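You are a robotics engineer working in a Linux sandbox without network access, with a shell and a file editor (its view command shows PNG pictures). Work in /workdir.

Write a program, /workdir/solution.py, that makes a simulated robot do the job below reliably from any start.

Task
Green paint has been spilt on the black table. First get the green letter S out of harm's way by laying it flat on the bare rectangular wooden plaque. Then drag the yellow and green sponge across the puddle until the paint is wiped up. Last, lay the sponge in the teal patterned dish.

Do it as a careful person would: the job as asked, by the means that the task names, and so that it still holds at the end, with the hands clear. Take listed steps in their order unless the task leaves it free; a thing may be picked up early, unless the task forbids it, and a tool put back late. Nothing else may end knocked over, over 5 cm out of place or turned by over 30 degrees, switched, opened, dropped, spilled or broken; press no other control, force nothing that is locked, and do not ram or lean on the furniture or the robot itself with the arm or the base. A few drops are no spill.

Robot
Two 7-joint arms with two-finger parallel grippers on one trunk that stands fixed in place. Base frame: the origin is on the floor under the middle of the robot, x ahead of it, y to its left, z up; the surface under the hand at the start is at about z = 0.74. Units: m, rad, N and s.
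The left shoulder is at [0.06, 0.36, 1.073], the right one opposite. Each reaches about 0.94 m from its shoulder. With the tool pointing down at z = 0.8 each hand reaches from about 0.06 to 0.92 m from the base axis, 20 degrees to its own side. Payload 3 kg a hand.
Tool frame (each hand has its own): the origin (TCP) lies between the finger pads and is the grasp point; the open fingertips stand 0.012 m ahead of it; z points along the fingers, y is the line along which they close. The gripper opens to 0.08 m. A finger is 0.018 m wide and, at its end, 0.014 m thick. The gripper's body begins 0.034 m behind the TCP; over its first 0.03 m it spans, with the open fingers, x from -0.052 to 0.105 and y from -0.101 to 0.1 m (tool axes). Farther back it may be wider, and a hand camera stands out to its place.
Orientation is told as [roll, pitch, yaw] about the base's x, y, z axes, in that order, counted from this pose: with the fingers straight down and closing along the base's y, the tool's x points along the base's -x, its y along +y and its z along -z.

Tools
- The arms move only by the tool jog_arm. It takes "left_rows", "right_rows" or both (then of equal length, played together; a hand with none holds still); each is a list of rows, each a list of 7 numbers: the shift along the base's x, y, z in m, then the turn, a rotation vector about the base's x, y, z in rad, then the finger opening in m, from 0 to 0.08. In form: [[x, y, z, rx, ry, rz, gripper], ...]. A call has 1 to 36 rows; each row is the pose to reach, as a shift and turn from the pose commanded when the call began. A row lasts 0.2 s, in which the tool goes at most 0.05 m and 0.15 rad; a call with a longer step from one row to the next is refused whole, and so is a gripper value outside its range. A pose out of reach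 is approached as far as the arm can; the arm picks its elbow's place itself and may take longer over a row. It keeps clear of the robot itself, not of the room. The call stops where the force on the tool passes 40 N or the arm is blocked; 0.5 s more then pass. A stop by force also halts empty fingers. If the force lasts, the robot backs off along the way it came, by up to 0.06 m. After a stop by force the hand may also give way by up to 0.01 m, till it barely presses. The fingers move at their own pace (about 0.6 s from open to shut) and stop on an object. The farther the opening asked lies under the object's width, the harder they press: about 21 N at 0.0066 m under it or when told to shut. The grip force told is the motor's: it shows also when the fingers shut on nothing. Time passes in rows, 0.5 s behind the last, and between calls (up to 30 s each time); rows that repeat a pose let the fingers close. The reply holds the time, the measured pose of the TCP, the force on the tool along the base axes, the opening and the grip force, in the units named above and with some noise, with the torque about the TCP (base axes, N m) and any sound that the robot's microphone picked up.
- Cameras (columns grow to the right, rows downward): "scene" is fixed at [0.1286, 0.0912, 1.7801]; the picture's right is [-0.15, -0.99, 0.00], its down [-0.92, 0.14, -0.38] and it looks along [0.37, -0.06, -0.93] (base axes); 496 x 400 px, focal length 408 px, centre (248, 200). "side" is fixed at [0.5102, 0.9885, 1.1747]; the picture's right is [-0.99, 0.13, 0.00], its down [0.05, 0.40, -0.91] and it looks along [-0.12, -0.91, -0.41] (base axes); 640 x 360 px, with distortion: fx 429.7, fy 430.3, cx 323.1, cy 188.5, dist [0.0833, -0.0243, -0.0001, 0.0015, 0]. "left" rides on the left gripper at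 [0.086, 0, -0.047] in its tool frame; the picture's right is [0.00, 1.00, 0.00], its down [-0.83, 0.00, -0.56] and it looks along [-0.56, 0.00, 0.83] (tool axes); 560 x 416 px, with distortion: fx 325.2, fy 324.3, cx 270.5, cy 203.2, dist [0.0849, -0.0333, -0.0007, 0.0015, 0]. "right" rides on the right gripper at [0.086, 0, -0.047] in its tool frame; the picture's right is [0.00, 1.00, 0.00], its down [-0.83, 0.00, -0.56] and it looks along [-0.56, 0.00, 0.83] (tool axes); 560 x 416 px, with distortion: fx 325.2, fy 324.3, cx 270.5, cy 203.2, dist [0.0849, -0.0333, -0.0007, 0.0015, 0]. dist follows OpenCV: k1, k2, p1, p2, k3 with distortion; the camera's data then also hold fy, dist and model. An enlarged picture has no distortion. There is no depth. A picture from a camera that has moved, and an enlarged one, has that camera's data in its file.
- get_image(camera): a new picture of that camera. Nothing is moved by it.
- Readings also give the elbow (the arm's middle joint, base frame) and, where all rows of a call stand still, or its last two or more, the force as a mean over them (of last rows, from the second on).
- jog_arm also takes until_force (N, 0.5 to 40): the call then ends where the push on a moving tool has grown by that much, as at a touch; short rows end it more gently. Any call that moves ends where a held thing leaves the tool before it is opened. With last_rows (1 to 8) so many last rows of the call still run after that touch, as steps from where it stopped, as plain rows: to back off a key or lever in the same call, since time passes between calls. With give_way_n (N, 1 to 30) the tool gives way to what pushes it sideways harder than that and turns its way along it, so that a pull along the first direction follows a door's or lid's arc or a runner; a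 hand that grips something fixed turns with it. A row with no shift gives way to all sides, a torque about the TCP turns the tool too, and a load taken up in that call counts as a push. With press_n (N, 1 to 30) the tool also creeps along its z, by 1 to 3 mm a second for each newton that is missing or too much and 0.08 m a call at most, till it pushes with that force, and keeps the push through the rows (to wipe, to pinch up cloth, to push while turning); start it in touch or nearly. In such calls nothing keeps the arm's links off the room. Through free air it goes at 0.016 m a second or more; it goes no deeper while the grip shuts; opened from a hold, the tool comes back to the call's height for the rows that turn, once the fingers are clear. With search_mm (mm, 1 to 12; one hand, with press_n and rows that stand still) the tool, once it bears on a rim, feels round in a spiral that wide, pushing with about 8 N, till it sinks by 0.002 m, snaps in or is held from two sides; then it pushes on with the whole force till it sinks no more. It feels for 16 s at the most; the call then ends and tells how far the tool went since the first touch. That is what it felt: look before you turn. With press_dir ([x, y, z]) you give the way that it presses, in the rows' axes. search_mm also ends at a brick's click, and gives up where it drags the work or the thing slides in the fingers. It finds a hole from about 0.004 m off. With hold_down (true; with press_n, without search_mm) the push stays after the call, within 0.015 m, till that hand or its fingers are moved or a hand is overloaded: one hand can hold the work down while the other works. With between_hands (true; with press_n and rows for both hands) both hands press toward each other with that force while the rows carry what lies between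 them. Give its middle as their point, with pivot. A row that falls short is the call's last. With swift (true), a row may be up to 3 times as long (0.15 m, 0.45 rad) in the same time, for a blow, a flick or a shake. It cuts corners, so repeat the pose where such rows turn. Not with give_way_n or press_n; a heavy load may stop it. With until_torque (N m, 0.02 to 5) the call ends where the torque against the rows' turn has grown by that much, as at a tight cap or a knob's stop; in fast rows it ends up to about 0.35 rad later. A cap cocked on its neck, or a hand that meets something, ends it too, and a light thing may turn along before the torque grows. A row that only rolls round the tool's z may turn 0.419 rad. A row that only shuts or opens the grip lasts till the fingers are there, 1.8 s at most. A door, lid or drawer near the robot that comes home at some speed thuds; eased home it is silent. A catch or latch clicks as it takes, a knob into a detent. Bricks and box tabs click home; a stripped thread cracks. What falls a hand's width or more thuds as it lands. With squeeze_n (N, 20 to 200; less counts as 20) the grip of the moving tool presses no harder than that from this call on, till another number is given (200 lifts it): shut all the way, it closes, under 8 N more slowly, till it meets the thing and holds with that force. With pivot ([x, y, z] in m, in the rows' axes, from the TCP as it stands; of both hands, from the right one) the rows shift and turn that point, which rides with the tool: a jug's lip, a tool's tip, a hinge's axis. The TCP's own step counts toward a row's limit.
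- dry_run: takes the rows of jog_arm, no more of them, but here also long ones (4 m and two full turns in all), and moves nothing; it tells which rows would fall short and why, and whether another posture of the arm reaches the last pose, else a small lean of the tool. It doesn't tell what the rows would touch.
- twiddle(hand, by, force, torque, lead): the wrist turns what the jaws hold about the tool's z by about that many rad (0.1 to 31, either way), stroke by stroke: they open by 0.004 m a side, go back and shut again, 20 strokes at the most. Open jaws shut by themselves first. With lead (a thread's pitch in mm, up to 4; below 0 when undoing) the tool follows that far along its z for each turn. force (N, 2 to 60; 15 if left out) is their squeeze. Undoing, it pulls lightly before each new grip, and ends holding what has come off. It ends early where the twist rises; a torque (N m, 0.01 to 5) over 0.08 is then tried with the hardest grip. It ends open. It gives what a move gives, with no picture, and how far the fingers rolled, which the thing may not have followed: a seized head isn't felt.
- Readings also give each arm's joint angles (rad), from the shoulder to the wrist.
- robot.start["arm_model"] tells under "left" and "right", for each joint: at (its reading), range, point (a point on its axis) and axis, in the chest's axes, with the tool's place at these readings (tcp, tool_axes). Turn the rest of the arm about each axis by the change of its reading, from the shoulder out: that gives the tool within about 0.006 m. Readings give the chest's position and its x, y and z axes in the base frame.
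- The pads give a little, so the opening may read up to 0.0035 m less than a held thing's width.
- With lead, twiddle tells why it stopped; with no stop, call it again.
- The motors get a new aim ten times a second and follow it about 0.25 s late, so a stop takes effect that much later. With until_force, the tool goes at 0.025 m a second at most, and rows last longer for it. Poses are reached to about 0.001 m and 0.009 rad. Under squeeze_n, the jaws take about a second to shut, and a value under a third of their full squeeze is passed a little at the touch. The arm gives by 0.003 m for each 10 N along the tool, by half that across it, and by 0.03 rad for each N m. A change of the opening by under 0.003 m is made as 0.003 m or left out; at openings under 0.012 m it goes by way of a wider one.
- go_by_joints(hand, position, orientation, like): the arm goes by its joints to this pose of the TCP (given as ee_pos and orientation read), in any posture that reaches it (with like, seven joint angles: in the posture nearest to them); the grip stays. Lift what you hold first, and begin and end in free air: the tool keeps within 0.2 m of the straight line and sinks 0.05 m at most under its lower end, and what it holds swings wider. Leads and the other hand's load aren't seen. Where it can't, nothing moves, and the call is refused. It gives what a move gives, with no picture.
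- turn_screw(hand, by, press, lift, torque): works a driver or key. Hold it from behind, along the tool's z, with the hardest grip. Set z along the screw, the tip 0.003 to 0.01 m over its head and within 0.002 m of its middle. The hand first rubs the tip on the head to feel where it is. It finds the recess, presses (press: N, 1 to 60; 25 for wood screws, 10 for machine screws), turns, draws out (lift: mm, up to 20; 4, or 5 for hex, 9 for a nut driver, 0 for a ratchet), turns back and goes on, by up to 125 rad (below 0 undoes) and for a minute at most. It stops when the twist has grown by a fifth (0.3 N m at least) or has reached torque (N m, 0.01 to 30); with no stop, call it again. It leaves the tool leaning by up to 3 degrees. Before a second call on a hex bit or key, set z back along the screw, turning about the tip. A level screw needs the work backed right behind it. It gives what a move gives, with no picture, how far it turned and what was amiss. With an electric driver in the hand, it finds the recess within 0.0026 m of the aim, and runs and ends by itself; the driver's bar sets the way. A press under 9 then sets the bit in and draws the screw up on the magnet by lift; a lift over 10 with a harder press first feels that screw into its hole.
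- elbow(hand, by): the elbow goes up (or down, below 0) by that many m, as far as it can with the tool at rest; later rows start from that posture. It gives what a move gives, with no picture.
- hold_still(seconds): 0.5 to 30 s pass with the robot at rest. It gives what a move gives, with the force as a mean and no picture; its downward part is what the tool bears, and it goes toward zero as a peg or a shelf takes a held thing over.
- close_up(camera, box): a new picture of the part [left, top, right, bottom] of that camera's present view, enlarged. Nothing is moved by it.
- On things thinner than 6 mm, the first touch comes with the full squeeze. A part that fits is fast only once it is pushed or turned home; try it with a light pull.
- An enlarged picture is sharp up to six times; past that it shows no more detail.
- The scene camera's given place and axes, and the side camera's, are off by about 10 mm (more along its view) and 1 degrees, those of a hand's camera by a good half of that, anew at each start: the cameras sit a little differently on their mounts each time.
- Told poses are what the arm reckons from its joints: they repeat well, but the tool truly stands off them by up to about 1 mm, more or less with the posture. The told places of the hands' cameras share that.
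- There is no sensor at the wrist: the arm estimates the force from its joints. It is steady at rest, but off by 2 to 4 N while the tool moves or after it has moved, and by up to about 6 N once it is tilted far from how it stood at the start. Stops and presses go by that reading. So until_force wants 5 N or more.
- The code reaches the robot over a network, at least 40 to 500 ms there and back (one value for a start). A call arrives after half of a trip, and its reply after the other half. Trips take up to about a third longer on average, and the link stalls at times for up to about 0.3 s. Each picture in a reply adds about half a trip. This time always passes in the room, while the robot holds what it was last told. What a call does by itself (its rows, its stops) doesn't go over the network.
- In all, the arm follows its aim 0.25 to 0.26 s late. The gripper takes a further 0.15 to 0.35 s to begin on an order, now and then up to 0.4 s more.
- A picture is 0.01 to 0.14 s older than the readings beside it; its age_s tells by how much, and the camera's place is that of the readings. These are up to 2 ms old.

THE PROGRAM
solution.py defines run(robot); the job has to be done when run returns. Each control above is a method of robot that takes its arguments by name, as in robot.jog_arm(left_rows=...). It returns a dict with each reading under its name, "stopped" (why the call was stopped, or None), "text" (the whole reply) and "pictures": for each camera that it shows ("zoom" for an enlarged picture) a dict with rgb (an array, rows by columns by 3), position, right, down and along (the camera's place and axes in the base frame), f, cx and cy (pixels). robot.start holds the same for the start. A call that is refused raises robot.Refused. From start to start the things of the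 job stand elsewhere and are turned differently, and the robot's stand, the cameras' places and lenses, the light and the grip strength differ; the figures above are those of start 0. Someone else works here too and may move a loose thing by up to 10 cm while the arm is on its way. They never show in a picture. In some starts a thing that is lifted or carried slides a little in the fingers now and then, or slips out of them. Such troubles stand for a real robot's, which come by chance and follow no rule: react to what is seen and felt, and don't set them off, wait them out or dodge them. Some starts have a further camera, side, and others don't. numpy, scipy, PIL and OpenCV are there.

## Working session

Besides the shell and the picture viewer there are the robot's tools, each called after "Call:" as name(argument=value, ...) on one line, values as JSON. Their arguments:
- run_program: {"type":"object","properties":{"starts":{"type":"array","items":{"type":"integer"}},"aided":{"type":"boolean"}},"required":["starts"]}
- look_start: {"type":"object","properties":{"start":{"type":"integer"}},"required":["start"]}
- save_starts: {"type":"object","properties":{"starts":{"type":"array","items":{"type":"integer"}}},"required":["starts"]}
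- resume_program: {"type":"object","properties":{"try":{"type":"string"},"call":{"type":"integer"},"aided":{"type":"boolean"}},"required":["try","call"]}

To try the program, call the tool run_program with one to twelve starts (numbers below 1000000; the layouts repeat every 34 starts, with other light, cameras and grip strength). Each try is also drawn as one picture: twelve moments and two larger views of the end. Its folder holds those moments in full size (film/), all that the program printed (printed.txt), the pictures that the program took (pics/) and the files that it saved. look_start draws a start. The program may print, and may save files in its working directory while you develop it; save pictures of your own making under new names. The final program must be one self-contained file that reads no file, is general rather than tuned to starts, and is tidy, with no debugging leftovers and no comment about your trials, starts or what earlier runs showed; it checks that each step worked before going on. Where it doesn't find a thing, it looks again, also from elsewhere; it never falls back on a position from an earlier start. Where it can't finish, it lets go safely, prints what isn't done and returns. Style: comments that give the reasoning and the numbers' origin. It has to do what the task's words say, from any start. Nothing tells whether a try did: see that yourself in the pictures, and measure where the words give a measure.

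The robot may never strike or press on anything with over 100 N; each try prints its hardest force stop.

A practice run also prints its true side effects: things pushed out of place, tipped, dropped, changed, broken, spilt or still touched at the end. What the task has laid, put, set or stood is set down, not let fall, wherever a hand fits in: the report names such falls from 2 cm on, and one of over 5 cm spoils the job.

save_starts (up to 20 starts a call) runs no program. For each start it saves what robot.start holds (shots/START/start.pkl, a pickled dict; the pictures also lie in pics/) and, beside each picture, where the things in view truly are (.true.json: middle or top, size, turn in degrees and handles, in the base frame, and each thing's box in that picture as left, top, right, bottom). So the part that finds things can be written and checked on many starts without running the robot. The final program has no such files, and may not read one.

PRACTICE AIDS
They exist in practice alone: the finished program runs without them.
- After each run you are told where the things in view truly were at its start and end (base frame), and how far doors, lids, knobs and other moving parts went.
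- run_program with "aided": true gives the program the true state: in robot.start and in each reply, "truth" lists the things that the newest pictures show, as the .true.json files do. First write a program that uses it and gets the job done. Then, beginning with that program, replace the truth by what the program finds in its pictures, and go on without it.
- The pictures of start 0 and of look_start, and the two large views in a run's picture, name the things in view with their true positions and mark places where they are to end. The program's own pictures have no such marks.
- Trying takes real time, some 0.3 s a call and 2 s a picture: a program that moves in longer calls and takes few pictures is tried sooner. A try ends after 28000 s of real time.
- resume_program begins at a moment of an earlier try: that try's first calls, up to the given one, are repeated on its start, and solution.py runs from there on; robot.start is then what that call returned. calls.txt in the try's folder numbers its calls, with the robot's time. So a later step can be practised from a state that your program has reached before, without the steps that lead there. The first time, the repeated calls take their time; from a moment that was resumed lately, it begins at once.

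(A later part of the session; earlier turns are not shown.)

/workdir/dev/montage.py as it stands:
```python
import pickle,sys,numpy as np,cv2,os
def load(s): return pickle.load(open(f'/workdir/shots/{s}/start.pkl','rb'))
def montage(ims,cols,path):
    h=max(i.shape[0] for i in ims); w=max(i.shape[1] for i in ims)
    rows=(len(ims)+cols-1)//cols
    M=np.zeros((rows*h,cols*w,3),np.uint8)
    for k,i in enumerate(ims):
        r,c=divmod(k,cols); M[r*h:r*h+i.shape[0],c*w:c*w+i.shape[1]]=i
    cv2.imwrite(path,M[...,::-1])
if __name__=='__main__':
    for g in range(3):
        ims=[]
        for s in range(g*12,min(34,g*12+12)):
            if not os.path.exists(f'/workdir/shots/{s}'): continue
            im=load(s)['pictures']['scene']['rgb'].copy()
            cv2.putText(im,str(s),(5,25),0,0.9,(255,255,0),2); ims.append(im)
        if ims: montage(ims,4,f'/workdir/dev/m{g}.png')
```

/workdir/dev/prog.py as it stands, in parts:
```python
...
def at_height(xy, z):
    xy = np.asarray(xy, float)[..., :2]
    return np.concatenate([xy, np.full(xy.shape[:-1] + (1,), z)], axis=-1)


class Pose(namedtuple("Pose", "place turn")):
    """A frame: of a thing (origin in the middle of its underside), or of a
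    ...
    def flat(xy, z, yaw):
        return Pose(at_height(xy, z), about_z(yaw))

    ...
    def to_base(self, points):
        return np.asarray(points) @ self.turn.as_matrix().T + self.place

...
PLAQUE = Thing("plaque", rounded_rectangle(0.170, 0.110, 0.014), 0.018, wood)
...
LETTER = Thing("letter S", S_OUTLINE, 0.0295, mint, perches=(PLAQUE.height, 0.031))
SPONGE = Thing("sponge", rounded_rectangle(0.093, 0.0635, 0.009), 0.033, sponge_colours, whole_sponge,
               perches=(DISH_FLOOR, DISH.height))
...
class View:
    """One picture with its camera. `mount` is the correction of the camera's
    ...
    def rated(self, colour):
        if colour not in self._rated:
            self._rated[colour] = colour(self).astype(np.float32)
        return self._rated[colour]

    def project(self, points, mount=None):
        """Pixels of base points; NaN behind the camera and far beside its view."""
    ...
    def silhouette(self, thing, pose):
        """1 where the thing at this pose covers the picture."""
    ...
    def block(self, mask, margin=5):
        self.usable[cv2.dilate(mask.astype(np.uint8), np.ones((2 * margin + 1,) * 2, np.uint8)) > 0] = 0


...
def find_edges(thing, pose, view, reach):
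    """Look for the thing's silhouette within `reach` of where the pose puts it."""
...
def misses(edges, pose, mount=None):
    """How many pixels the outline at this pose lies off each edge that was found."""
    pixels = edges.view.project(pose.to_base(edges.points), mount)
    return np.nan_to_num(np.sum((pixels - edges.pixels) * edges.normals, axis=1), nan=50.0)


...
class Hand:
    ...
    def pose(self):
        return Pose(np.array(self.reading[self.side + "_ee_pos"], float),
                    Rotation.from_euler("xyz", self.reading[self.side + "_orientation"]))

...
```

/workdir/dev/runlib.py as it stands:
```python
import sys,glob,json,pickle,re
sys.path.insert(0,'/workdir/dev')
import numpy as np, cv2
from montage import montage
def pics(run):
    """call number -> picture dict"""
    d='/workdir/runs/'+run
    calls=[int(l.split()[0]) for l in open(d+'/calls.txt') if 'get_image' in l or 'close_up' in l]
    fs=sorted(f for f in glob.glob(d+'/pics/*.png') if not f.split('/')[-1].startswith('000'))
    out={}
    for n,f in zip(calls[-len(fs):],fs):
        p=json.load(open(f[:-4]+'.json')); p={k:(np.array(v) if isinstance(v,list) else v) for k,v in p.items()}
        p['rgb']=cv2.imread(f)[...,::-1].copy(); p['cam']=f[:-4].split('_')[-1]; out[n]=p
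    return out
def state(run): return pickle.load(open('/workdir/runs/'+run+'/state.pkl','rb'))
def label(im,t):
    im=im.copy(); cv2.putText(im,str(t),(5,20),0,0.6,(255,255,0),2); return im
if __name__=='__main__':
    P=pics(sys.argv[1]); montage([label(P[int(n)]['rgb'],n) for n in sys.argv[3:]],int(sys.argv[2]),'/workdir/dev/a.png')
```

View /workdir/runs/011_start20/film.png

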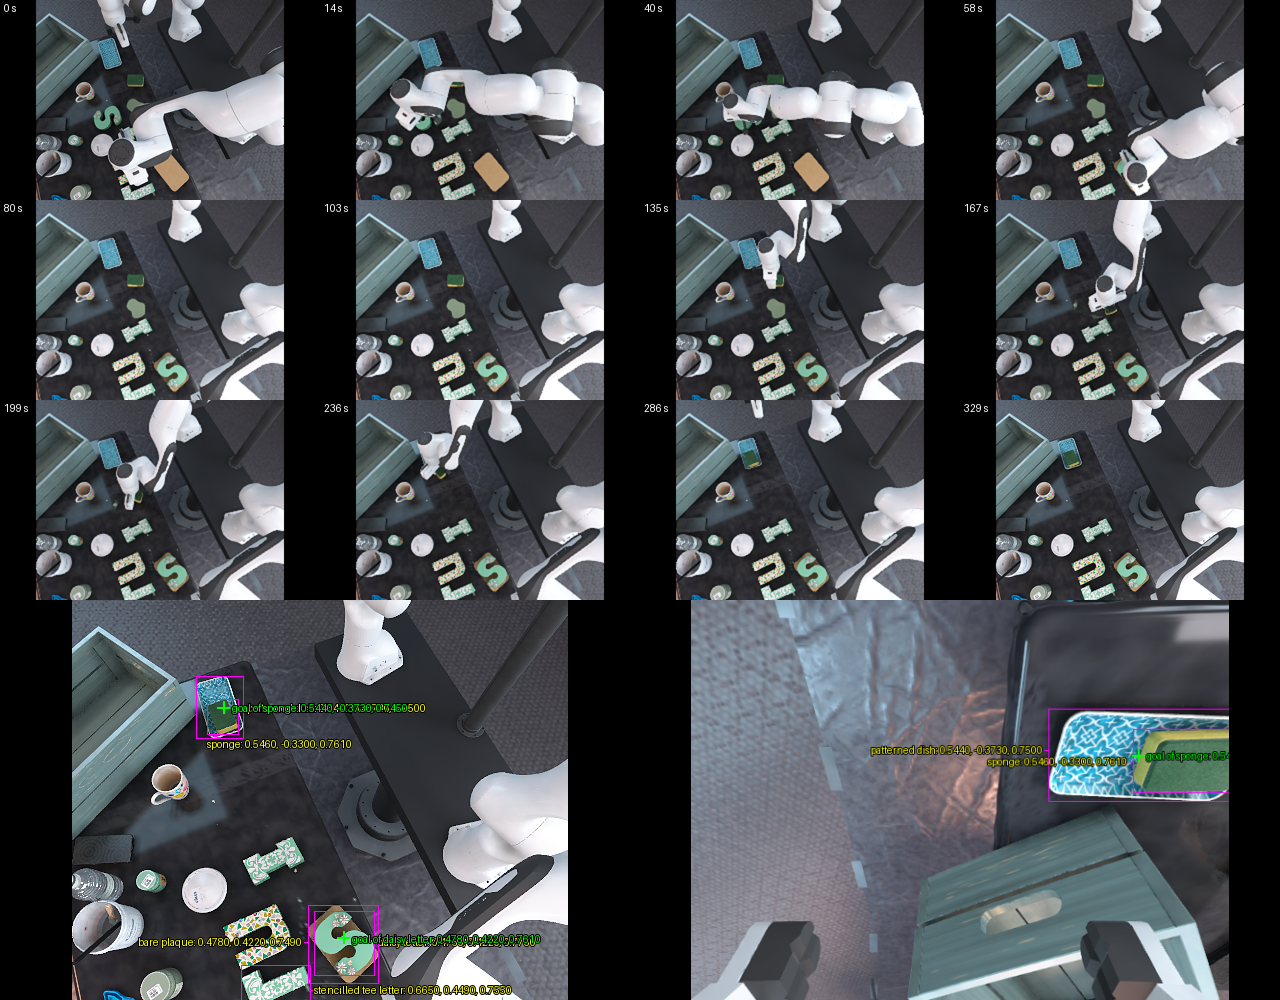

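Call:
run_program(starts=[5,2,8,9,10,29], aided=true)

```text
start 5: the program ran to its end; ended at 356 s after 167 calls; force stops 0; side effects: none; picture: runs/012_start5/film.png
truly, at the start (base frame, m): daisy letter middle [0.688, 0.024, 0.758], turned -90.0 degrees; bare plaque middle [0.465, 0.34, 0.749], turned -94.0 degrees; sponge middle [0.512, -0.115, 0.756]; patterned dish top [0.445, -0.286, 0.745], turned -92.0 degrees; stencilled serif letter middle [0.563, 0.156, 0.755], turned -90.0 degrees; filler crumb middle [0.519, 0.202, 0.741], turned -90.0 degrees; patterned dish middle [0.445, -0.286, 0.75], turned -92.0 degrees; mosaic letter middle [0.668, 0.322, 0.755], turned -90.0 degrees; flowered mug middle [0.761, -0.145, 0.791], turned -154.0 degrees; tub lid middle [0.754, 0.16, 0.789], turned -144.0 degrees; filler crumb middle [0.662, -0.082, 0.741], turned -39.0 degrees; filler tub middle [0.754, 0.16, 0.765], turned -144.0 degrees; stencilled tee letter middle [0.665, 0.449, 0.755], turned -90.0 degrees; filler crumb middle [0.586, 0.539, 0.741], turned 14.0 degrees; jar lid middle [0.878, 0.082, 0.805], turned -97.0 degrees; jar lid middle [0.917, 0.334, 0.819], turned -155.0 degrees
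truly, at the end (base frame, m): daisy letter middle [0.464, 0.339, 0.776], turned -3.0 degrees; bare plaque middle [0.465, 0.34, 0.749], turned -94.0 degrees; sponge middle [0.447, -0.288, 0.761]; patterned dish top [0.445, -0.286, 0.745], turned -92.0 degrees; stencilled tee letter middle [0.665, 0.449, 0.755], turned -90.0 degrees; patterned dish middle [0.445, -0.286, 0.75], turned -92.0 degrees
truly, parts that move: phone cover turns from 0 (shut) to 175 (open) degrees: -0 at the start, -0 to -0 on the way, -0 at the end
paint left: 2.4 cm2
paint left: 0.0 cm2
Done.

start 2: the program ran to its end; ended at 1479 s after 587 calls; force stops 0; side effects: none; picture: runs/012_start2/film.png
truly, at the start (base frame, m): daisy letter middle [0.72, 0.062, 0.758], turned -83.0 degrees; bare plaque middle [0.468, 0.409, 0.749], turned -121.0 degrees; sponge middle [0.458, -0.111, 0.756]; patterned dish top [0.483, -0.348, 0.745], turned 16.0 degrees; stencilled serif letter middle [0.563, 0.207, 0.755], turned -90.0 degrees; filler crumb middle [0.519, 0.252, 0.741], turned -90.0 degrees; mosaic letter middle [0.668, 0.373, 0.755], turned -90.0 degrees; tub lid middle [0.754, 0.211, 0.789], turned -144.0 degrees; patterned dish middle [0.483, -0.348, 0.75], turned 16.0 degrees; filler tub middle [0.754, 0.211, 0.765], turned -144.0 degrees; flowered mug middle [0.761, -0.095, 0.791], turned -154.0 degrees; stencilled tee letter middle [0.665, 0.499, 0.755], turned -90.0 degrees; filler crumb middle [0.662, -0.032, 0.741], turned -39.0 degrees; jar lid middle [0.878, 0.133, 0.805], turned -97.0 degrees; mint paint jar middle [0.878, 0.133, 0.775], turned -97.0 degrees; jar lid middle [0.917, 0.384, 0.819], turned -155.0 degrees
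truly, at the end (base frame, m): daisy letter middle [0.466, 0.41, 0.776], turned -31.0 degrees; bare plaque middle [0.468, 0.409, 0.749], turned -121.0 degrees; sponge middle [0.482, -0.347, 0.761]; patterned dish top [0.483, -0.348, 0.745], turned 16.0 degrees; stencilled tee letter middle [0.665, 0.499, 0.755], turned -90.0 degrees; patterned dish middle [0.483, -0.348, 0.75], turned 16.0 degrees; mosaic letter middle [0.668, 0.373, 0.755], turned -90.0 degrees
truly, parts that move: phone cover turns from 0 (shut) to 175 (open) degrees: -0 at the start, -0 to -0 on the way, -0 at the end
the left hand fell short of its goal: out of reach
the left hand fell short of its goal: out of reach
paint left: 13.0 cm2
paint left: 0.2 cm2
the sponge was not found
the sponge was not found
the sponge was not found
the sponge was not found
the sponge was not found
the sponge was not found
the sponge was not found
the sponge was not found
the sponge was not found
the left hand fell short of its goal: out of reach
Not done: the sponge is not in the dish

start 8: the program ran to its end; ended at 338 s after 145 calls; force stops 0; side effects: none; picture: runs/012_start8/film.png
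truly, at the start (base frame, m): daisy letter middle [0.638, 0.024, 0.758], turned -90.0 degrees; bare plaque middle [0.44, 0.37, 0.749], turned -90.0 degrees; sponge middle [0.429, -0.142, 0.756]; patterned dish top [0.459, -0.39, 0.745], turned -67.0 degrees; tub lid middle [0.704, 0.16, 0.789], turned -144.0 degrees; filler tub middle [0.704, 0.16, 0.765], turned -144.0 degrees; jar lid middle [0.828, 0.082, 0.805], turned -97.0 degrees; mosaic letter middle [0.618, 0.322, 0.755], turned -90.0 degrees; stencilled serif letter middle [0.513, 0.156, 0.755], turned -90.0 degrees; jar lid middle [0.867, 0.334, 0.819], turned -155.0 degrees; patterned dish middle [0.459, -0.39, 0.75], turned -67.0 degrees; mint paint jar middle [0.828, 0.082, 0.775], turned -97.0 degrees; flowered mug middle [0.711, -0.145, 0.791], turned -154.0 degrees; bottle cap middle [0.945, 0.048, 0.934], turned -119.0 degrees; black paintbrush middle [0.943, 0.178, 0.829], turned -129.0 degrees; sage paint jar middle [0.867, 0.334, 0.782], turned -155.0 degrees
truly, at the end (base frame, m): daisy letter middle [0.438, 0.37, 0.776], turned 2.0 degrees; bare plaque middle [0.44, 0.37, 0.749], turned -90.0 degrees; sponge middle [0.45, -0.371, 0.761]; patterned dish top [0.459, -0.39, 0.745], turned -67.0 degrees; patterned dish middle [0.459, -0.39, 0.75], turned -67.0 degrees; stencilled tee letter middle [0.615, 0.449, 0.755], turned -90.0 degrees; mosaic letter middle [0.618, 0.322, 0.755], turned -90.0 degrees
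truly, parts that move: phone cover turns from 0 (shut) to 175 (open) degrees: -0 at the start, -0 to -0 on the way, -0 at the end
paint left: 13.2 cm2
paint left: 0.0 cm2
Done.

start 9: the program ran to its end; ended at 420 s after 172 calls; force stops 0; side effects: none; picture: runs/012_start9/film.png
truly, at the start (base frame, m): daisy letter middle [0.563, 0.017, 0.758], turned -93.0 degrees; bare plaque middle [0.381, 0.34, 0.749], turned 85.0 degrees; sponge middle [0.349, -0.122, 0.756]; patterned dish top [0.398, -0.374, 0.745], turned 83.0 degrees; tub lid middle [0.654, 0.16, 0.789], turned -144.0 degrees; filler tub middle [0.654, 0.16, 0.765], turned -144.0 degrees; jar lid middle [0.778, 0.082, 0.805], turned -97.0 degrees; flowered mug middle [0.661, -0.145, 0.791], turned -154.0 degrees; mint paint jar middle [0.778, 0.082, 0.775], turned -97.0 degrees; mosaic letter middle [0.568, 0.323, 0.755], turned -90.0 degrees; jar lid middle [0.817, 0.334, 0.819], turned -155.0 degrees; bottle cap middle [0.895, 0.048, 0.934], turned -119.0 degrees; stencilled serif letter middle [0.463, 0.157, 0.755], turned -90.0 degrees; black paintbrush middle [0.893, 0.178, 0.829], turned -129.0 degrees; flat paintbrush middle [0.881, 0.131, 0.808], turned 21.0 degrees; sage paint jar middle [0.817, 0.334, 0.782], turned -155.0 degrees
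truly, at the end (base frame, m): daisy letter middle [0.38, 0.339, 0.776], turned -5.0 degrees; bare plaque middle [0.381, 0.34, 0.749], turned 85.0 degrees; sponge middle [0.399, -0.374, 0.761]; patterned dish top [0.398, -0.374, 0.745], turned 83.0 degrees; stencilled tee letter middle [0.565, 0.449, 0.755], turned -90.0 degrees; patterned dish middle [0.398, -0.374, 0.75], turned 83.0 degrees; mosaic letter middle [0.568, 0.323, 0.755], turned -90.0 degrees; banding wheel head middle [0.69, 0.86, 0.792], turned to -0.0 degrees (shut 0.0, open 360.0)
truly, parts that move: phone cover turns from 0 (shut) to 175 (open) degrees: -0 at the start, -0 to -0 on the way, -0 at the end; banding wheel head turns from 0 (shut) to 360 (open) degrees: -0 at the start, -0 to -0 on the way, -0 at the end
the letter S has moved
the letter S slipped out of the fingers
paint left: 6.2 cm2
paint left: 0.0 cm2
Done.

start 10: the program ran to its end; ended at 336 s after 144 calls; force stops 0; side effects: none; picture: runs/012_start10/film.png
truly, at the start (base frame, m): daisy letter middle [0.743, 0.014, 0.758], turned -89.0 degrees; bare plaque middle [0.51, 0.339, 0.749], turned 12.0 degrees; sponge middle [0.594, -0.173, 0.756]; patterned dish top [0.561, -0.38, 0.745], turned 94.0 degrees; stencilled serif letter middle [0.613, 0.156, 0.755], turned -90.0 degrees; filler crumb middle [0.569, 0.202, 0.741], turned -90.0 degrees; patterned dish middle [0.561, -0.38, 0.75], turned 94.0 degrees; mosaic letter middle [0.718, 0.322, 0.755], turned -90.0 degrees; tub lid middle [0.804, 0.16, 0.789], turned -144.0 degrees; flowered mug middle [0.811, -0.145, 0.791], turned -154.0 degrees; filler tub middle [0.804, 0.16, 0.765], turned -144.0 degrees
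truly, at the end (base frame, m): daisy letter middle [0.509, 0.34, 0.776], turned -76.0 degrees; bare plaque middle [0.51, 0.339, 0.749], turned 12.0 degrees; sponge middle [0.558, -0.338, 0.761]; patterned dish top [0.561, -0.38, 0.745], turned 94.0 degrees; patterned dish middle [0.561, -0.38, 0.75], turned 94.0 degrees; stencilled tee letter middle [0.715, 0.449, 0.755], turned -90.0 degrees
truly, parts that move: phone cover turns from 0 (shut) to 175 (open) degrees: -0 at the start, -0 to -0 on the way, -0 at the end
paint left: 11.8 cm2
paint left: 0.1 cm2
Done.

start 29: the program ran to its end; ended at 118 s after 46 calls; force stops 0; side effects: sponge was laid on the spill, not wiped over it; picture: runs/012_start29/film.png
truly, at the start (base frame, m): daisy letter middle [0.738, 0.024, 0.758], turned -90.0 degrees; bare plaque middle [0.536, 0.393, 0.749], turned -2.0 degrees; sponge middle [0.497, -0.146, 0.756]; patterned dish top [0.556, -0.384, 0.745], turned 114.0 degrees; patterned dish middle [0.556, -0.384, 0.75], turned 114.0 degrees; filler crumb middle [0.569, 0.202, 0.741], turned -90.0 degrees; stencilled serif letter middle [0.613, 0.156, 0.755], turned -90.0 degrees; filler crumb middle [0.712, -0.082, 0.741], turned -39.0 degrees; flowered mug middle [0.811, -0.145, 0.791], turned -154.0 degrees; mosaic letter middle [0.718, 0.322, 0.755], turned -90.0 degrees; tub lid middle [0.804, 0.16, 0.789], turned -144.0 degrees; stencilled tee letter middle [0.715, 0.449, 0.755], turned -90.0 degrees; filler tub middle [0.804, 0.16, 0.765], turned -144.0 degrees
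truly, at the end (base frame, m): daisy letter middle [0.815, -0.039, 0.758], turned -89.0 degrees; bare plaque middle [0.536, 0.393, 0.749], turned -2.0 degrees; sponge middle [0.497, -0.146, 0.756]; patterned dish top [0.556, -0.384, 0.745], turned 114.0 degrees; patterned dish middle [0.556, -0.384, 0.75], turned 114.0 degrees; stencilled tee letter middle [0.715, 0.449, 0.755], turned -90.0 degrees
truly, parts that move: phone cover turns from 0 (shut) to 175 (open) degrees: -0 at the start, -0 to -0 on the way, -0 at the end
the letter S has moved
the left hand fell short of its goal: out of reach
the left hand fell short of its goal: out of reach
the left hand fell short of its goal: out of reach
the left hand fell short of its goal: out of reach
the left hand fell short of its goal: out of reach
the left hand fell short of its goal: out of reach
the left hand fell short of its goal: out of reach
the left hand fell short of its goal: out of reach
the left hand fell short of its goal: out of reach
Not done: the letter S is not on the plaque; the paint is not all wiped up; the sponge is not in the dish
```

```bash
cd /workdir/runs; head -50 012_start2/dev_log.txt | cut -c1-170; grep -n "measure . right sponge" 012_start2/dev_log.txt | head -6;  echo; sed -n '/pick . left letter S RAISED/,/lay . left/p' 012_start9/dev_log.txt | cut -c1-170 | head -70
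```

```text
1 t3.1 left 12  [0.4498, 0.6, 1.0503] [0.0, 0.0, 0.0] F [-0.9, -1.4, 0.8] 0.0801 0.1 
2 t6.3 right 12  [0.4502, -0.6005, 1.0501] [0.0, 0.0, 0.0] F [-1.0, -0.2, 0.0] 0.0801 0.0 
3 picture scene
      TRUTH daisy letter [0.72, 0.062, 0.758] -83.0 0
      TRUTH bare plaque [0.468, 0.409, 0.749] -121.0 0
      TRUTH sponge [0.458, -0.111, 0.756] None None
      TRUTH patterned dish [0.483, -0.348, 0.75] 16.0 0
4 t11.1 left 17  [0.6599, 0.0554, 0.9998] [0.002, -0.002, -0.025] F [-0.6, 0.0, 0.6] 0.0801 0.1 
5 picture left
6 t14.7 left 13  [0.6906, 0.0943, 0.9505] [0.004, 0.0, -0.929] F [0.0, -2.2, 1.1] 0.0801 0.0 
7 picture left
8 t18.5 left 14  [0.7166, 0.0784, 0.9009] [0.002, -0.002, -1.827] F [0.3, -1.9, 0.2] 0.0801 0.1 
9 picture left
   measure . left letter S [0.7317 0.0538 0.74  ] -> Fit(P(0.7200 0.0605 0.7400 y6.4 t0.0) s0.90 e2.58)
10 t25.9 left 29  [0.4168, 0.3878, 0.98] [-0.002, 0.002, 0.316] F [0.2, -1.4, 0.7] 0.0801 0.0 
11 picture left
12 t30.6 left 19  [0.453, 0.4394, 0.9302] [0.0, 0.0, -1.077] F [1.4, -2.1, 1.9] 0.0801 0.1 
13 picture left
   measure . left plaque [0.4743 0.4065 0.74  ] -> Fit(P(0.4677 0.4090 0.7400 y58.1 t0.0) s0.77 e1.54)
   roomiest . left [P(0.7171 0.0601 0.7620 y-97.6 t0.0), P(0.7171 0.0601 0.7620 y82.4 t0.0)] [0.0005, 0.0027] -> P(0.7171 0.0601 0.7620 y-97.6 t0.0)
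14 t35.2 left 17  [0.7169, 0.0599, 0.822] [-0.002, 0.0, -1.702] F [1.1, -1.4, 0.7] 0.0353 0.0 
15 picture left
   still? letter S Fit(P(0.7200 0.0610 0.7400 y6.4 t0.0) s0.84 e0.61) shift 0.0005
16 t36.4 left 1  [0.7171, 0.06, 0.7956] [-0.002, 0.0, -1.702] F [0.4, -1.6, 0.1] 0.0353 0.0 
17 picture left
   still? letter S Fit(P(0.7197 0.0611 0.7400 y6.3 t0.0) s0.86 e0.44) shift 0.0007
18 t39.7 left 12 {'until_force': 8} [0.7172, 0.0601, 0.762] [-0.002, 0.0, -1.702] F [-0.7, -1.5, 1.0] 0.0353 0.0 
   feel left P(0.7171 0.0601 0.7620 y-97.6 t0.0) 8 -> 0.0001
19 t41.3 left 3  [0.7173, 0.0601, 0.7621] [-0.002, 0.0, -1.702] F [-1.2, -0.9, 1.9] 0.0274 32.9 
20 t42.9 left 5  [0.7173, 0.0609, 0.8294] [-0.003, 0.0, -1.702] F [-0.1, -2.1, -1.4] 0.0274 33.2 
   pick . left letter S -> None
   roomiest . left [P(0.4661 0.4064 0.7800 y-45.9 t0.0), P(0.4693 0.4115 0.7800 y134.1 t0.0)] [0.0001, 0.0015] -> P(0.4661 0.4064 0.7800 y-45.9 t0.0)
21 t47.5 left 20  [0.4679, 0.4093, 0.8301] [-0.002, -0.005, -0.799] F [0.5, -2.3, -0.5] 0.0274 33.7 
22 picture left
      TRUTH daisy letter [0.468, 0.412, 0.826] -31.0 0
   still? plaque Fit(P(0.4671 0.4059 0.7400 y58.1 t0.0) s0.79 e0.21) shift 0.0031
23 t48.9 left 3  [0.4659, 0.4068, 0.8304] [-0.002, -0.005, -0.801] F [0.5, -2.0, -2.4] 0.0274 33.6 
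24 t53.3 left 21 {'until_force': 6} [0.466, 0.4063, 0.7802] [-0.002, -0.005, -0.801] F [0.8, -1.0, -0.8] 0.0274 32.8 stopped in row 19 (left hand): the force on the tool 
   feel left P(0.4661 0.4064 0.7680 y-45.9 t0.0) -> 0.0122
   touch_down . left P(0.4661 0.4064 0.7800 y-45.9 t0.0) -> None
25 t54.1 left 1  [0.4661, 0.4064, 0.7804] [-0.002, -0.005, -0.801] F [0.8, -0.8, -0.9] 0.0274 33.3 
26 t55.7 left 3  [0.4661, 0.4064, 0.7804] [-0.002, -0.005, -0.801] F [0.1, -0.7, 1.8] 0.0333 0.0 
27 t57.5 left 6  [0.4659, 0.4069, 0.8196] [-0.002, -0.005, -0.801] F [0.5, -1.2, 1.1] 0.0333 0.1 
28 t59.3 left 3  [0.4658, 0.4067, 0.8203] [-0.002, -0.005, -0.801] F [-0.6, -2.1, 0.3] 0.0798 0.2 
   release left -> None
   lay . left plaque -> None
29 t60.3 left 2  [0.4656, 0.4069, 0.8396] [-0.002, -0.005, -0.801] F [-0.1, -1.0, -0.6] 0.0798 0.0 
30 t61.5 left 3  [0.4657, 0.407, 0.8398] [-0.002, -0.005, -0.801] F [-0.1, -1.0, -0.7] 0.0798 0.1 
31 t65.9 left 19  [0.4094, 0.3902, 0.9795] [0.003, 0.003, 0.325] F [1.5, -1.8, 1.0] 0.0798 0.1 
32 picture left
126:   measure . right sponge [ 0.4649 -0.1236  0.74  ] -> Fit(P(0.4584 -0.1103 0.7400 y55.5 t0.0) s0.97 e1.94)
229:   measure . right sponge [ 0.4835 -0.3471  0.7444] -> Fit(P(0.4823 -0.3471 0.7450 y16.2 t0.0) s0.57 e1.15)
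237:   measure . right sponge [ 0.4749 -0.3702  0.74  ] -> Fit(P(0.4822 -0.3461 0.7450 y16.0 t0.0) s0.50 e1.01)
253:   measure . right sponge [ 0.4812 -0.3509  0.74  ] -> Fit(P(0.4822 -0.3463 0.7450 y16.2 t0.0) s0.51 e1.03)
269:   measure . right sponge [ 0.4821 -0.3475  0.74  ] -> Fit(P(0.4823 -0.3469 0.7450 y16.3 t0.0) s0.56 e1.13)
279:   measure . right sponge [ 0.4835 -0.3471  0.7444] -> Fit(P(0.4823 -0.3471 0.7450 y16.4 t0.0) s0.60 e1.19)

   pick . left letter S RAISED the letter S has moved
16 t38.8 left 2  [0.5593, 0.0166, 0.84] [0.002, 0.0, -1.855] F [-2.0, 0.2, -0.9] 0.0355 0.0 
17 t40.9 left 3  [0.5593, 0.0166, 0.8399] [0.0, 0.0, -1.862] F [-1.8, 0.4, -0.6] 0.08 0.0 
18 t46.3 left 23  [0.5074, 0.04, 0.9797] [-0.004, -0.003, -0.403] F [-0.8, 1.3, 2.3] 0.08 0.0 
19 picture left
      TRUTH daisy letter [0.499, -0.02, 0.758] -92.0 0
20 t51.7 left 20  [0.5114, 0.0126, 0.9302] [-0.003, -0.004, -1.913] F [-0.7, 1.7, 1.2] 0.08 0.1 
21 picture left
   measure . left letter S [0.5632 0.0162 0.74  ] -> Fit(P(0.4999 -0.0199 0.7400 y-2.0 t0.0) s0.80 e1.56)
22 t59.2 left 27  [0.3198, 0.3314, 0.9799] [-0.005, 0.0, 0.136] F [-1.4, 1.2, -0.7] 0.08 0.1 
23 picture left
24 t64.3 left 19  [0.3712, 0.371, 0.9298] [-0.004, -0.002, -1.267] F [-2.8, 1.6, 1.5] 0.08 0.2 
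25 picture left
   measure . left plaque [0.3807 0.3392 0.74  ] -> Fit(P(0.3811 0.3390 0.7400 y84.5 t0.0) s0.85 e1.71)
   roomiest . left [P(0.4969 -0.0198 0.7620 y-106.0 t0.0), P(0.4969 -0.0198 0.7620 y74.0 t0.0)] [0.0003, 0.0028] -> P(0.4969 -0.0198 0.7620 y-106.0 t0.0)
26 t68.9 left 16  [0.4965, -0.0202, 0.8219] [0.002, 0.002, -1.847] F [-2.9, 0.0, 1.0] 0.0357 0.1 
27 picture left
   still? letter S Fit(P(0.4990 -0.0203 0.7400 y-2.0 t0.0) s0.77 e0.56) shift 0.0010
28 t70.4 left 1  [0.4969, -0.0201, 0.7948] [0.004, 0.0, -1.847] F [-1.5, 1.4, 1.2] 0.0357 0.1 
29 picture left
   still? letter S Fit(P(0.4992 -0.0200 0.7400 y-2.0 t0.0) s0.55 e0.27) shift 0.0007
30 t74.0 left 12 {'until_force': 8} [0.4967, -0.0197, 0.7623] [0.002, 0.0, -1.848] F [-2.3, -1.3, 2.0] 0.0357 0.0 
   feel left P(0.4969 -0.0198 0.7620 y-106.0 t0.0) 8 -> 0.0004
31 t75.6 left 3  [0.4969, -0.0195, 0.762] [0.001, 0.0, -1.847] F [-2.5, -0.9, 1.5] 0.0281 31.0 
32 t77.0 left 5  [0.4965, -0.0202, 0.8112] [0.004, 0.0, -1.848] F [-1.7, 0.7, 0.8] 0.0 24.3 stopped in row 4 (left hand): the held thing left the tool; the commanded pose
   pick . left letter S RAISED the letter S slipped out of the fingers
33 t78.1 left 2  [0.496, -0.0199, 0.84] [0.002, 0.0, -1.847] F [-2.3, -0.4, -0.4] 0.0 24.0 
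34 t80.2 left 3  [0.496, -0.0202, 0.8399] [0.002, 0.0, -1.847] F [-2.4, -0.5, -0.2] 0.08 0.0 
35 t85.2 left 21  [0.4465, 0.0096, 0.9798] [-0.003, -0.001, -0.51] F [-1.8, 0.8, 0.4] 0.08 0.1 
36 picture left
      TRUTH daisy letter [0.498, -0.018, 0.758] -92.0 0
37 t90.3 left 19  [0.5097, 0.0119, 0.9305] [-0.002, 0.0, -1.913] F [-1.8, 1.2, 1.7] 0.08 0.0 
38 picture left
   measure . left letter S [ 0.4999 -0.0199  0.74  ] -> Fit(P(0.4987 -0.0188 0.7400 y-1.6 t0.0) s0.78 e1.47)
39 t97.9 left 27  [0.321, 0.3307, 0.9798] [-0.004, 0.0, 0.138] F [-0.8, 0.3, 0.1] 0.08 0.1 
40 picture left
41 t103.1 left 19  [0.3707, 0.3709, 0.9297] [0.0, 0.0, -1.263] F [-1.9, 0.6, 2.1] 0.08 0.1 
42 picture left
   measure . left plaque [0.3811 0.339  0.74  ] -> Fit(P(0.3810 0.3392 0.7400 y84.5 t0.0) s0.86 e1.72)
   roomiest . left [P(0.4957 -0.0187 0.7620 y-105.6 t0.0), P(0.4957 -0.0187 0.7620 y74.4 t0.0)] [0.0003, 0.0028] -> P(0.4957 -0.0187 0.7620 y-105.6 t0.0)
43 t107.8 left 16  [0.4952, -0.0188, 0.8221] [0.002, 0.003, -1.845] F [-2.4, -0.8, 1.1] 0.0355 0.0 
44 picture left
   still? letter S Fit(P(0.4983 -0.0191 0.7400 y-1.7 t0.0) s0.82 e0.59) shift 0.0005
45 t109.2 left 1  [0.4954, -0.019, 0.7955] [0.002, 0.003, -1.845] F [-3.1, 0.9, 0.8] 0.0355 0.0 
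46 picture left
   still? letter S Fit(P(0.4980 -0.0187 0.7400 y-1.7 t0.0) s0.68 e0.34) shift 0.0007
47 t112.7 left 12 {'until_force': 8} [0.4956, -0.019, 0.7621] [0.0, 0.003, -1.845] F [-1.7, 2.0, 1.4] 0.0353 0.0 
   feel left P(0.4957 -0.0187 0.7620 y-105.6 t0.0) 8 -> 0.0003
48 t114.5 left 3  [0.4955, -0.019, 0.7622] [0.002, 0.003, -1.843] F [-1.8, 2.3, 0.5] 0.0277 30.6 
49 t116.2 left 5  [0.4957, -0.0186, 0.8296] [0.0, 0.003, -1.843] F [-2.9, 0.6, -1.1] 0.0277 31.0 
   pick . left letter S -> None
   roomiest . left [P(0.3807 0.3362 0.7800 y-19.5 t0.0), P(0.3813 0.3422 0.7800 y160.5 t0.0)] [0.0003, 0.0013] -> P(0.3807 0.3362 0.7800 y-19.5 t0.0)
50 t121.0 left 20  [0.3808, 0.3393, 0.8304] [0.0, 0.0, -0.342] F [-3.6, 0.4, -1.7] 0.0277 30.9 
51 picture left
      TRUTH daisy letter [0.38, 0.341, 0.826] -5.0 0
   still? plaque Fit(P(0.3814 0.3356 0.7400 y84.4 t0.0) s0.77 e0.21) shift 0.0036
52 t122.7 left 3  [0.3806, 0.3364, 0.8303] [0.0, 0.0, -0.342] F [-3.6, 1.1, -1.9] 0.0277 31.2 
53 t127.2 left 21 {'until_force': 6} [0.3807, 0.3366, 0.78] [0.0, 0.0, -0.342] F [-0.2, 1.0, 0.9] 0.0277 30.6 stopped in row 19 (left hand): the force on the tool changed
   feel left P(0.3807 0.3362 0.7680 y-19.5 t0.0) -> 0.0120
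   touch_down . left P(0.3807 0.3362 0.7800 y-19.5 t0.0) -> None
54 t128.2 left 1  [0.3808, 0.3366, 0.7802] [0.0, 0.0, -0.342] F [0.1, 0.9, 1.1] 0.0275 31.3 
55 t129.7 left 3  [0.3808, 0.3366, 0.7802] [0.0, 0.0, -0.342] F [-0.8, 1.4, 3.9] 0.0325 0.1 
56 t131.7 left 6  [0.3803, 0.3359, 0.8204] [0.0, 0.0, -0.342] F [-2.6, 0.0, 0.6] 0.0325 0.1 
57 t133.6 left 3  [0.3804, 0.336, 0.8203] [0.0, 0.0, -0.342] F [-2.6, 0.2, 0.7] 0.0798 0.0 
   release left -> None
   lay . left plaque -> None
```

```bash
cd /workdir/runs; sed -n '50,90p' 012_start2/dev_log.txt | cut -c1-150; sed -n '222,229p' 012_start2/dev_log.txt | cut -c1-100;  sed -n '14,40p' 012_start29/dev_log.txt | cut -c1-170; grep -A1 "letter S\|roomiest . left" ../runs/012_start29/dev_log.txt | tail -3 | cut -c1-100
```

```text
32 picture left
      TRUTH daisy letter [0.466, 0.41, 0.776] -31.0 0
33 t70.8 left 19  [0.4571, 0.4379, 0.9308] [0.007, 0.005, -1.086] F [-0.1, 0.1, 1.8] 0.0798 0.0 
34 picture left
   measure . left letter S [0.4676 0.4087 0.7582] -> Fit(P(0.4666 0.4095 0.7580 y58.6 t0.0) s0.90 e1.71)
35 t76.4 left 19  [0.4106, 0.3904, 0.9802] [0.004, 0.005, 0.321] F [-0.4, -1.9, 0.6] 0.0798 0.1 
36 picture left
37 t81.1 left 19  [0.4539, 0.4395, 0.9305] [0.007, 0.005, -1.081] F [-0.7, -1.7, 1.9] 0.0798 0.1 
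38 picture left
   measure . left plaque [0.4677 0.409  0.74  ] -> Fit(P(0.4684 0.4085 0.7400 y58.1 t0.0) s0.55 e0.44)
39 t85.2 left 15  [0.4496, 0.6006, 1.0497] [0.002, 0.007, 0.0] F [0.4, -2.0, 0.6] 0.0798 0.1 
40 t86.4 right 3  [0.4499, -0.5999, 1.05] [0.0, 0.0, 0.0] F [-0.5, -1.0, -0.5] 0.0801 0.0 
41 picture scene
42 t91.9 left 22  [0.6681, -0.1348, 0.9793] [0.003, 0.002, -0.466] F [-1.0, -1.4, 0.6] 0.0798 0.2 
43 picture left
44 t93.8 left 17  [0.6949, -0.1227, 0.9784] [0.003, 0.004, -0.655] F [1.8, -1.0, -0.1] 0.0798 0.0 
   measure . left plaque [ 0.7219 -0.1623  0.74  ] RAISED the left hand fell short of its goal: out of reach
45 t98.4 left 17  [0.4082, 0.3905, 0.9795] [-0.005, -0.002, 0.321] F [1.3, -1.0, 1.2] 0.0798 0.0 
46 picture left
47 t103.2 left 19  [0.4574, 0.4375, 0.93] [-0.004, -0.002, -1.088] F [0.2, -2.0, 0.9] 0.0798 0.1 
48 picture left
   measure . left letter S [0.4666 0.4095 0.758 ] -> Fit(P(0.4666 0.4096 0.7580 y58.6 t0.0) s0.91 e1.72)
49 t108.7 left 19  [0.4101, 0.3899, 0.9804] [0.0, -0.004, 0.318] F [0.6, 0.8, 0.9] 0.0798 0.0 
50 picture left
51 t113.5 left 19  [0.4536, 0.4392, 0.9303] [-0.002, 0.0, -1.079] F [-0.6, -1.9, -0.8] 0.0798 0.0 
52 picture left
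   measure . left plaque [0.4677 0.409  0.74  ] -> Fit(P(0.4684 0.4084 0.7400 y58.2 t0.0) s0.58 e0.46)
53 t117.6 left 15  [0.45, 0.6004, 1.0503] [-0.005, 0.004, 0.0] F [0.0, -0.8, 0.2] 0.0798 0.0 
54 t118.8 right 3  [0.4496, -0.5999, 1.0502] [0.0, 0.0, 0.0] F [-0.3, -0.8, -0.4] 0.0801 0.0 
55 picture scene
56 t124.3 left 22  [0.6673, -0.1339, 0.9799] [0.0, 0.0, -0.466] F [0.8, -0.6, -0.4] 0.0798 0.0 
57 picture left
58 t126.2 left 17  [0.7033, -0.1144, 0.9771] [-0.004, -0.003, -0.738] F [1.1, -1.9, -0.4] 0.0798 0.0 
   measure . left plaque [ 0.7215 -0.1615  0.74  ] RAISED the left hand fell short of its goal: out of reach
59 t130.9 left 17  [0.4087, 0.3911, 0.9804] [0.002, -0.003, 0.322] F [0.6, -0.6, 0.5] 0.0798 0.0 
60 picture left
61 t135.8 left 19  [0.4571, 0.438, 0.9304] [0.002, 0.002, -1.084] F [-0.8, -1.5, 0.8] 0.0798 0.1 
62 picture left
   measure . left letter S [0.4666 0.4096 0.758 ] -> Fit(P(0.4669 0.4095 0.7580 y58.6 t0.0) s0.91 e1.71)
63 t141.2 left 19  [0.4095, 0.3904, 0.9805] [0.005, -0.003, 0.317] F [0.2, -1.8, -0.2] 0.0798 0.1 
64 picture left
160 t369.2 right 19  [0.4484, -0.4412, 1.0499] [0.003, 0.0, 1.229] F [0.3, -0.5, 1.3] 0.0798 0.0 
161 picture right
   measure . right dish [ 0.4827 -0.3475  0.74  ] -> Fit(P(0.4823 -0.3472 0.7400 y16.4 t0.0) s1.00 e
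162 t374.1 right 19  [0.423, -0.337, 0.9807] [-0.002, 0.002, -0.168] F [-0.2, -1.0, 0.0] 0.0798 0.1 
163 picture right
164 t378.8 right 19  [0.4691, -0.3622, 0.931] [0.002, 0.005, 1.271] F [-1.0, -0.4, 0.1] 0.0798 0.0 
165 picture right
   measure . right sponge [ 0.4835 -0.3471  0.7444] -> Fit(P(0.4823 -0.3471 0.7450 y16.2 t0.0) s0.57
   measure . left letter S [0.7445 0.0273 0.74  ] -> Fit(P(0.7392 0.0250 0.7400 y0.1 t0.0) s0.83 e2.37)
10 t27.0 left 29  [0.4829, 0.3792, 0.98] [0.0, 0.002, 0.272] F [0.8, 1.4, -0.1] 0.0799 0.1 
11 picture left
12 t31.9 left 19  [0.5222, 0.4239, 0.9307] [0.002, 0.0, -1.131] F [-1.4, 0.3, 0.9] 0.0799 0.0 
13 picture left
   measure . left plaque [0.5413 0.3958 0.74  ] -> Fit(P(0.5368 0.3941 0.7400 y-1.7 t0.0) s0.84 e1.68)
   roomiest . left [P(0.7362 0.0250 0.7620 y-103.9 t0.0), P(0.7362 0.0250 0.7620 y76.1 t0.0)] [0.0006, 0.0026] -> P(0.7362 0.0250 0.7620 y-103.9 t0.0)
14 t36.6 left 17  [0.7365, 0.0247, 0.8223] [0.002, -0.002, -1.817] F [0.5, 2.3, 2.1] 0.0355 0.0 
15 picture left
      TRUTH daisy letter [0.779, -0.01, 0.758] -90.0 0
   still? letter S Fit(P(0.7409 0.0317 0.7400 y-2.9 t0.0) s0.06 e0.05) shift 0.0069
   pick . left letter S RAISED the letter S has moved
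16 t38.1 left 2  [0.7367, 0.0251, 0.8398] [0.002, 0.0, -1.817] F [1.0, 1.5, -0.5] 0.0355 0.1 
17 t40.2 left 3  [0.7367, 0.0251, 0.8399] [0.002, -0.002, -1.817] F [0.8, 1.2, -0.8] 0.0795 0.0 
18 t45.7 left 24  [0.6806, 0.041, 0.9797] [-0.002, 0.005, -0.262] F [0.8, 0.4, 1.2] 0.0795 0.0 
19 picture left
      TRUTH daisy letter [0.815, -0.039, 0.758] -89.0 0
20 t49.7 left 19  [0.7777, 0.0091, 0.9719] [-0.004, 0.0, -1.276] F [-0.5, 2.0, 0.1] 0.0795 0.1 
   measure . left letter S [0.7392 0.025  0.74  ] RAISED the left hand fell short of its goal: out of reach
21 t53.5 left 15  [0.6808, 0.0409, 0.9803] [0.003, -0.002, -0.257] F [0.1, 2.5, 0.2] 0.0795 0.1 
22 picture left
23 t57.5 left 19  [0.7789, 0.0093, 0.9728] [0.005, -0.002, -1.285] F [0.2, 2.3, 2.2] 0.0795 0.0 
   measure . left letter S [0.7392 0.025  0.74  ] RAISED the left hand fell short of its goal: out of reach
24 t61.2 left 15  [0.6803, 0.0398, 0.9803] [-0.002, 0.0, -0.255] F [-1.0, -0.5, -0.4] 0.0795 0.0 
25 picture left
26 t65.2 left 19  [0.7778, 0.0086, 0.9727] [-0.002, 0.0, -1.269] F [-0.7, 1.1, 0.8] 0.0795 0.0 
   measure . left letter S [0.7392 0.025  0.74  ] RAISED the left hand fell short of its goal: out of reach
--
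   measure . left letter S [0.7392 0.025  0.74  ] RAISED the left hand fell short of its goal: out o
45 t116.5 left 20  [0.4501, 0.6001, 1.0502] [0.002, 0.0, -0.002] F [-0.1, -0.2, 0.4] 0.0795 0.2 
```

```bash
cd /workdir/dev; cat >> runlib.py <<'E'
def overlay(thing,pose,v,zoom=2,size=140):
    import prog
    e=prog.find_edges(thing,pose,v,.003); m=np.abs(prog.misses(e,pose))<1.0+.001*v.pixels_per_m
    im=cv2.resize((v.picture['rgb']*(.5+.5*v.usable[...,None])).astype(np.uint8),None,fx=zoom,fy=zoom,interpolation=cv2.INTER_CUBIC)
    z=lambda p:(int((p[0]+.5)*zoom),int((p[1]+.5)*zoom))
    for h in (0,thing.height):
        for p in v.project(pose.to_base(prog.at_height(thing.rim,h))): cv2.circle(im,z(p),0,(255,0,255),-1)
    for p,g in zip(e.pixels,m): cv2.circle(im,z(p),1,(255,255,255) if g else (255,0,0),-1)
    c=z(v.project(pose.to_base([0,0,thing.height/2]))); s=size*zoom
    im=cv2.copyMakeBorder(im,s,s,s,s,cv2.BORDER_CONSTANT)
    return im[c[1]:c[1]+2*s,c[0]:c[0]+2*s]
E
sed -i '/^if __name__/,+1d' runlib.py; cat >> runlib.py <<'E'
if __name__=='__main__':
    P=pics(sys.argv[1]); montage([label(P[int(n)]['rgb'],n) for n in sys.argv[3:]],int(sys.argv[2]),'/workdir/dev/a.png')
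E
cat > t_x.py <<'E'
from runlib import *
from prog import *
run='012_start2'; P=pics(run); st=state(run); ims=[]
S=Pose.flat([.4666,.4095],.758,np.radians(58.6)); pl=Pose.flat([.4684,.4085],.74,np.radians(58.1))
for n in (11,36,38):
    v=View(P[n],st['left'])
    if n>13: v.block(v.silhouette(LETTER,S),3)
    ims.append(overlay(PLAQUE,pl,v))
sp=Pose.flat([.4823,-.3471],.745,np.radians(16.2))
for n in (163,165):
    v=View(P[n],st['right']); ims.append(overlay(SPONGE,sp,v,zoom=3,size=93))
ims.append(cv2.resize(np.repeat((v.rated(whole_sponge)*255).astype(np.uint8)[...,None],3,2),(560,416)))
montage(ims,3,'/workdir/dev/a.png')
E
python t_x.py
```

```text
(no output)
```

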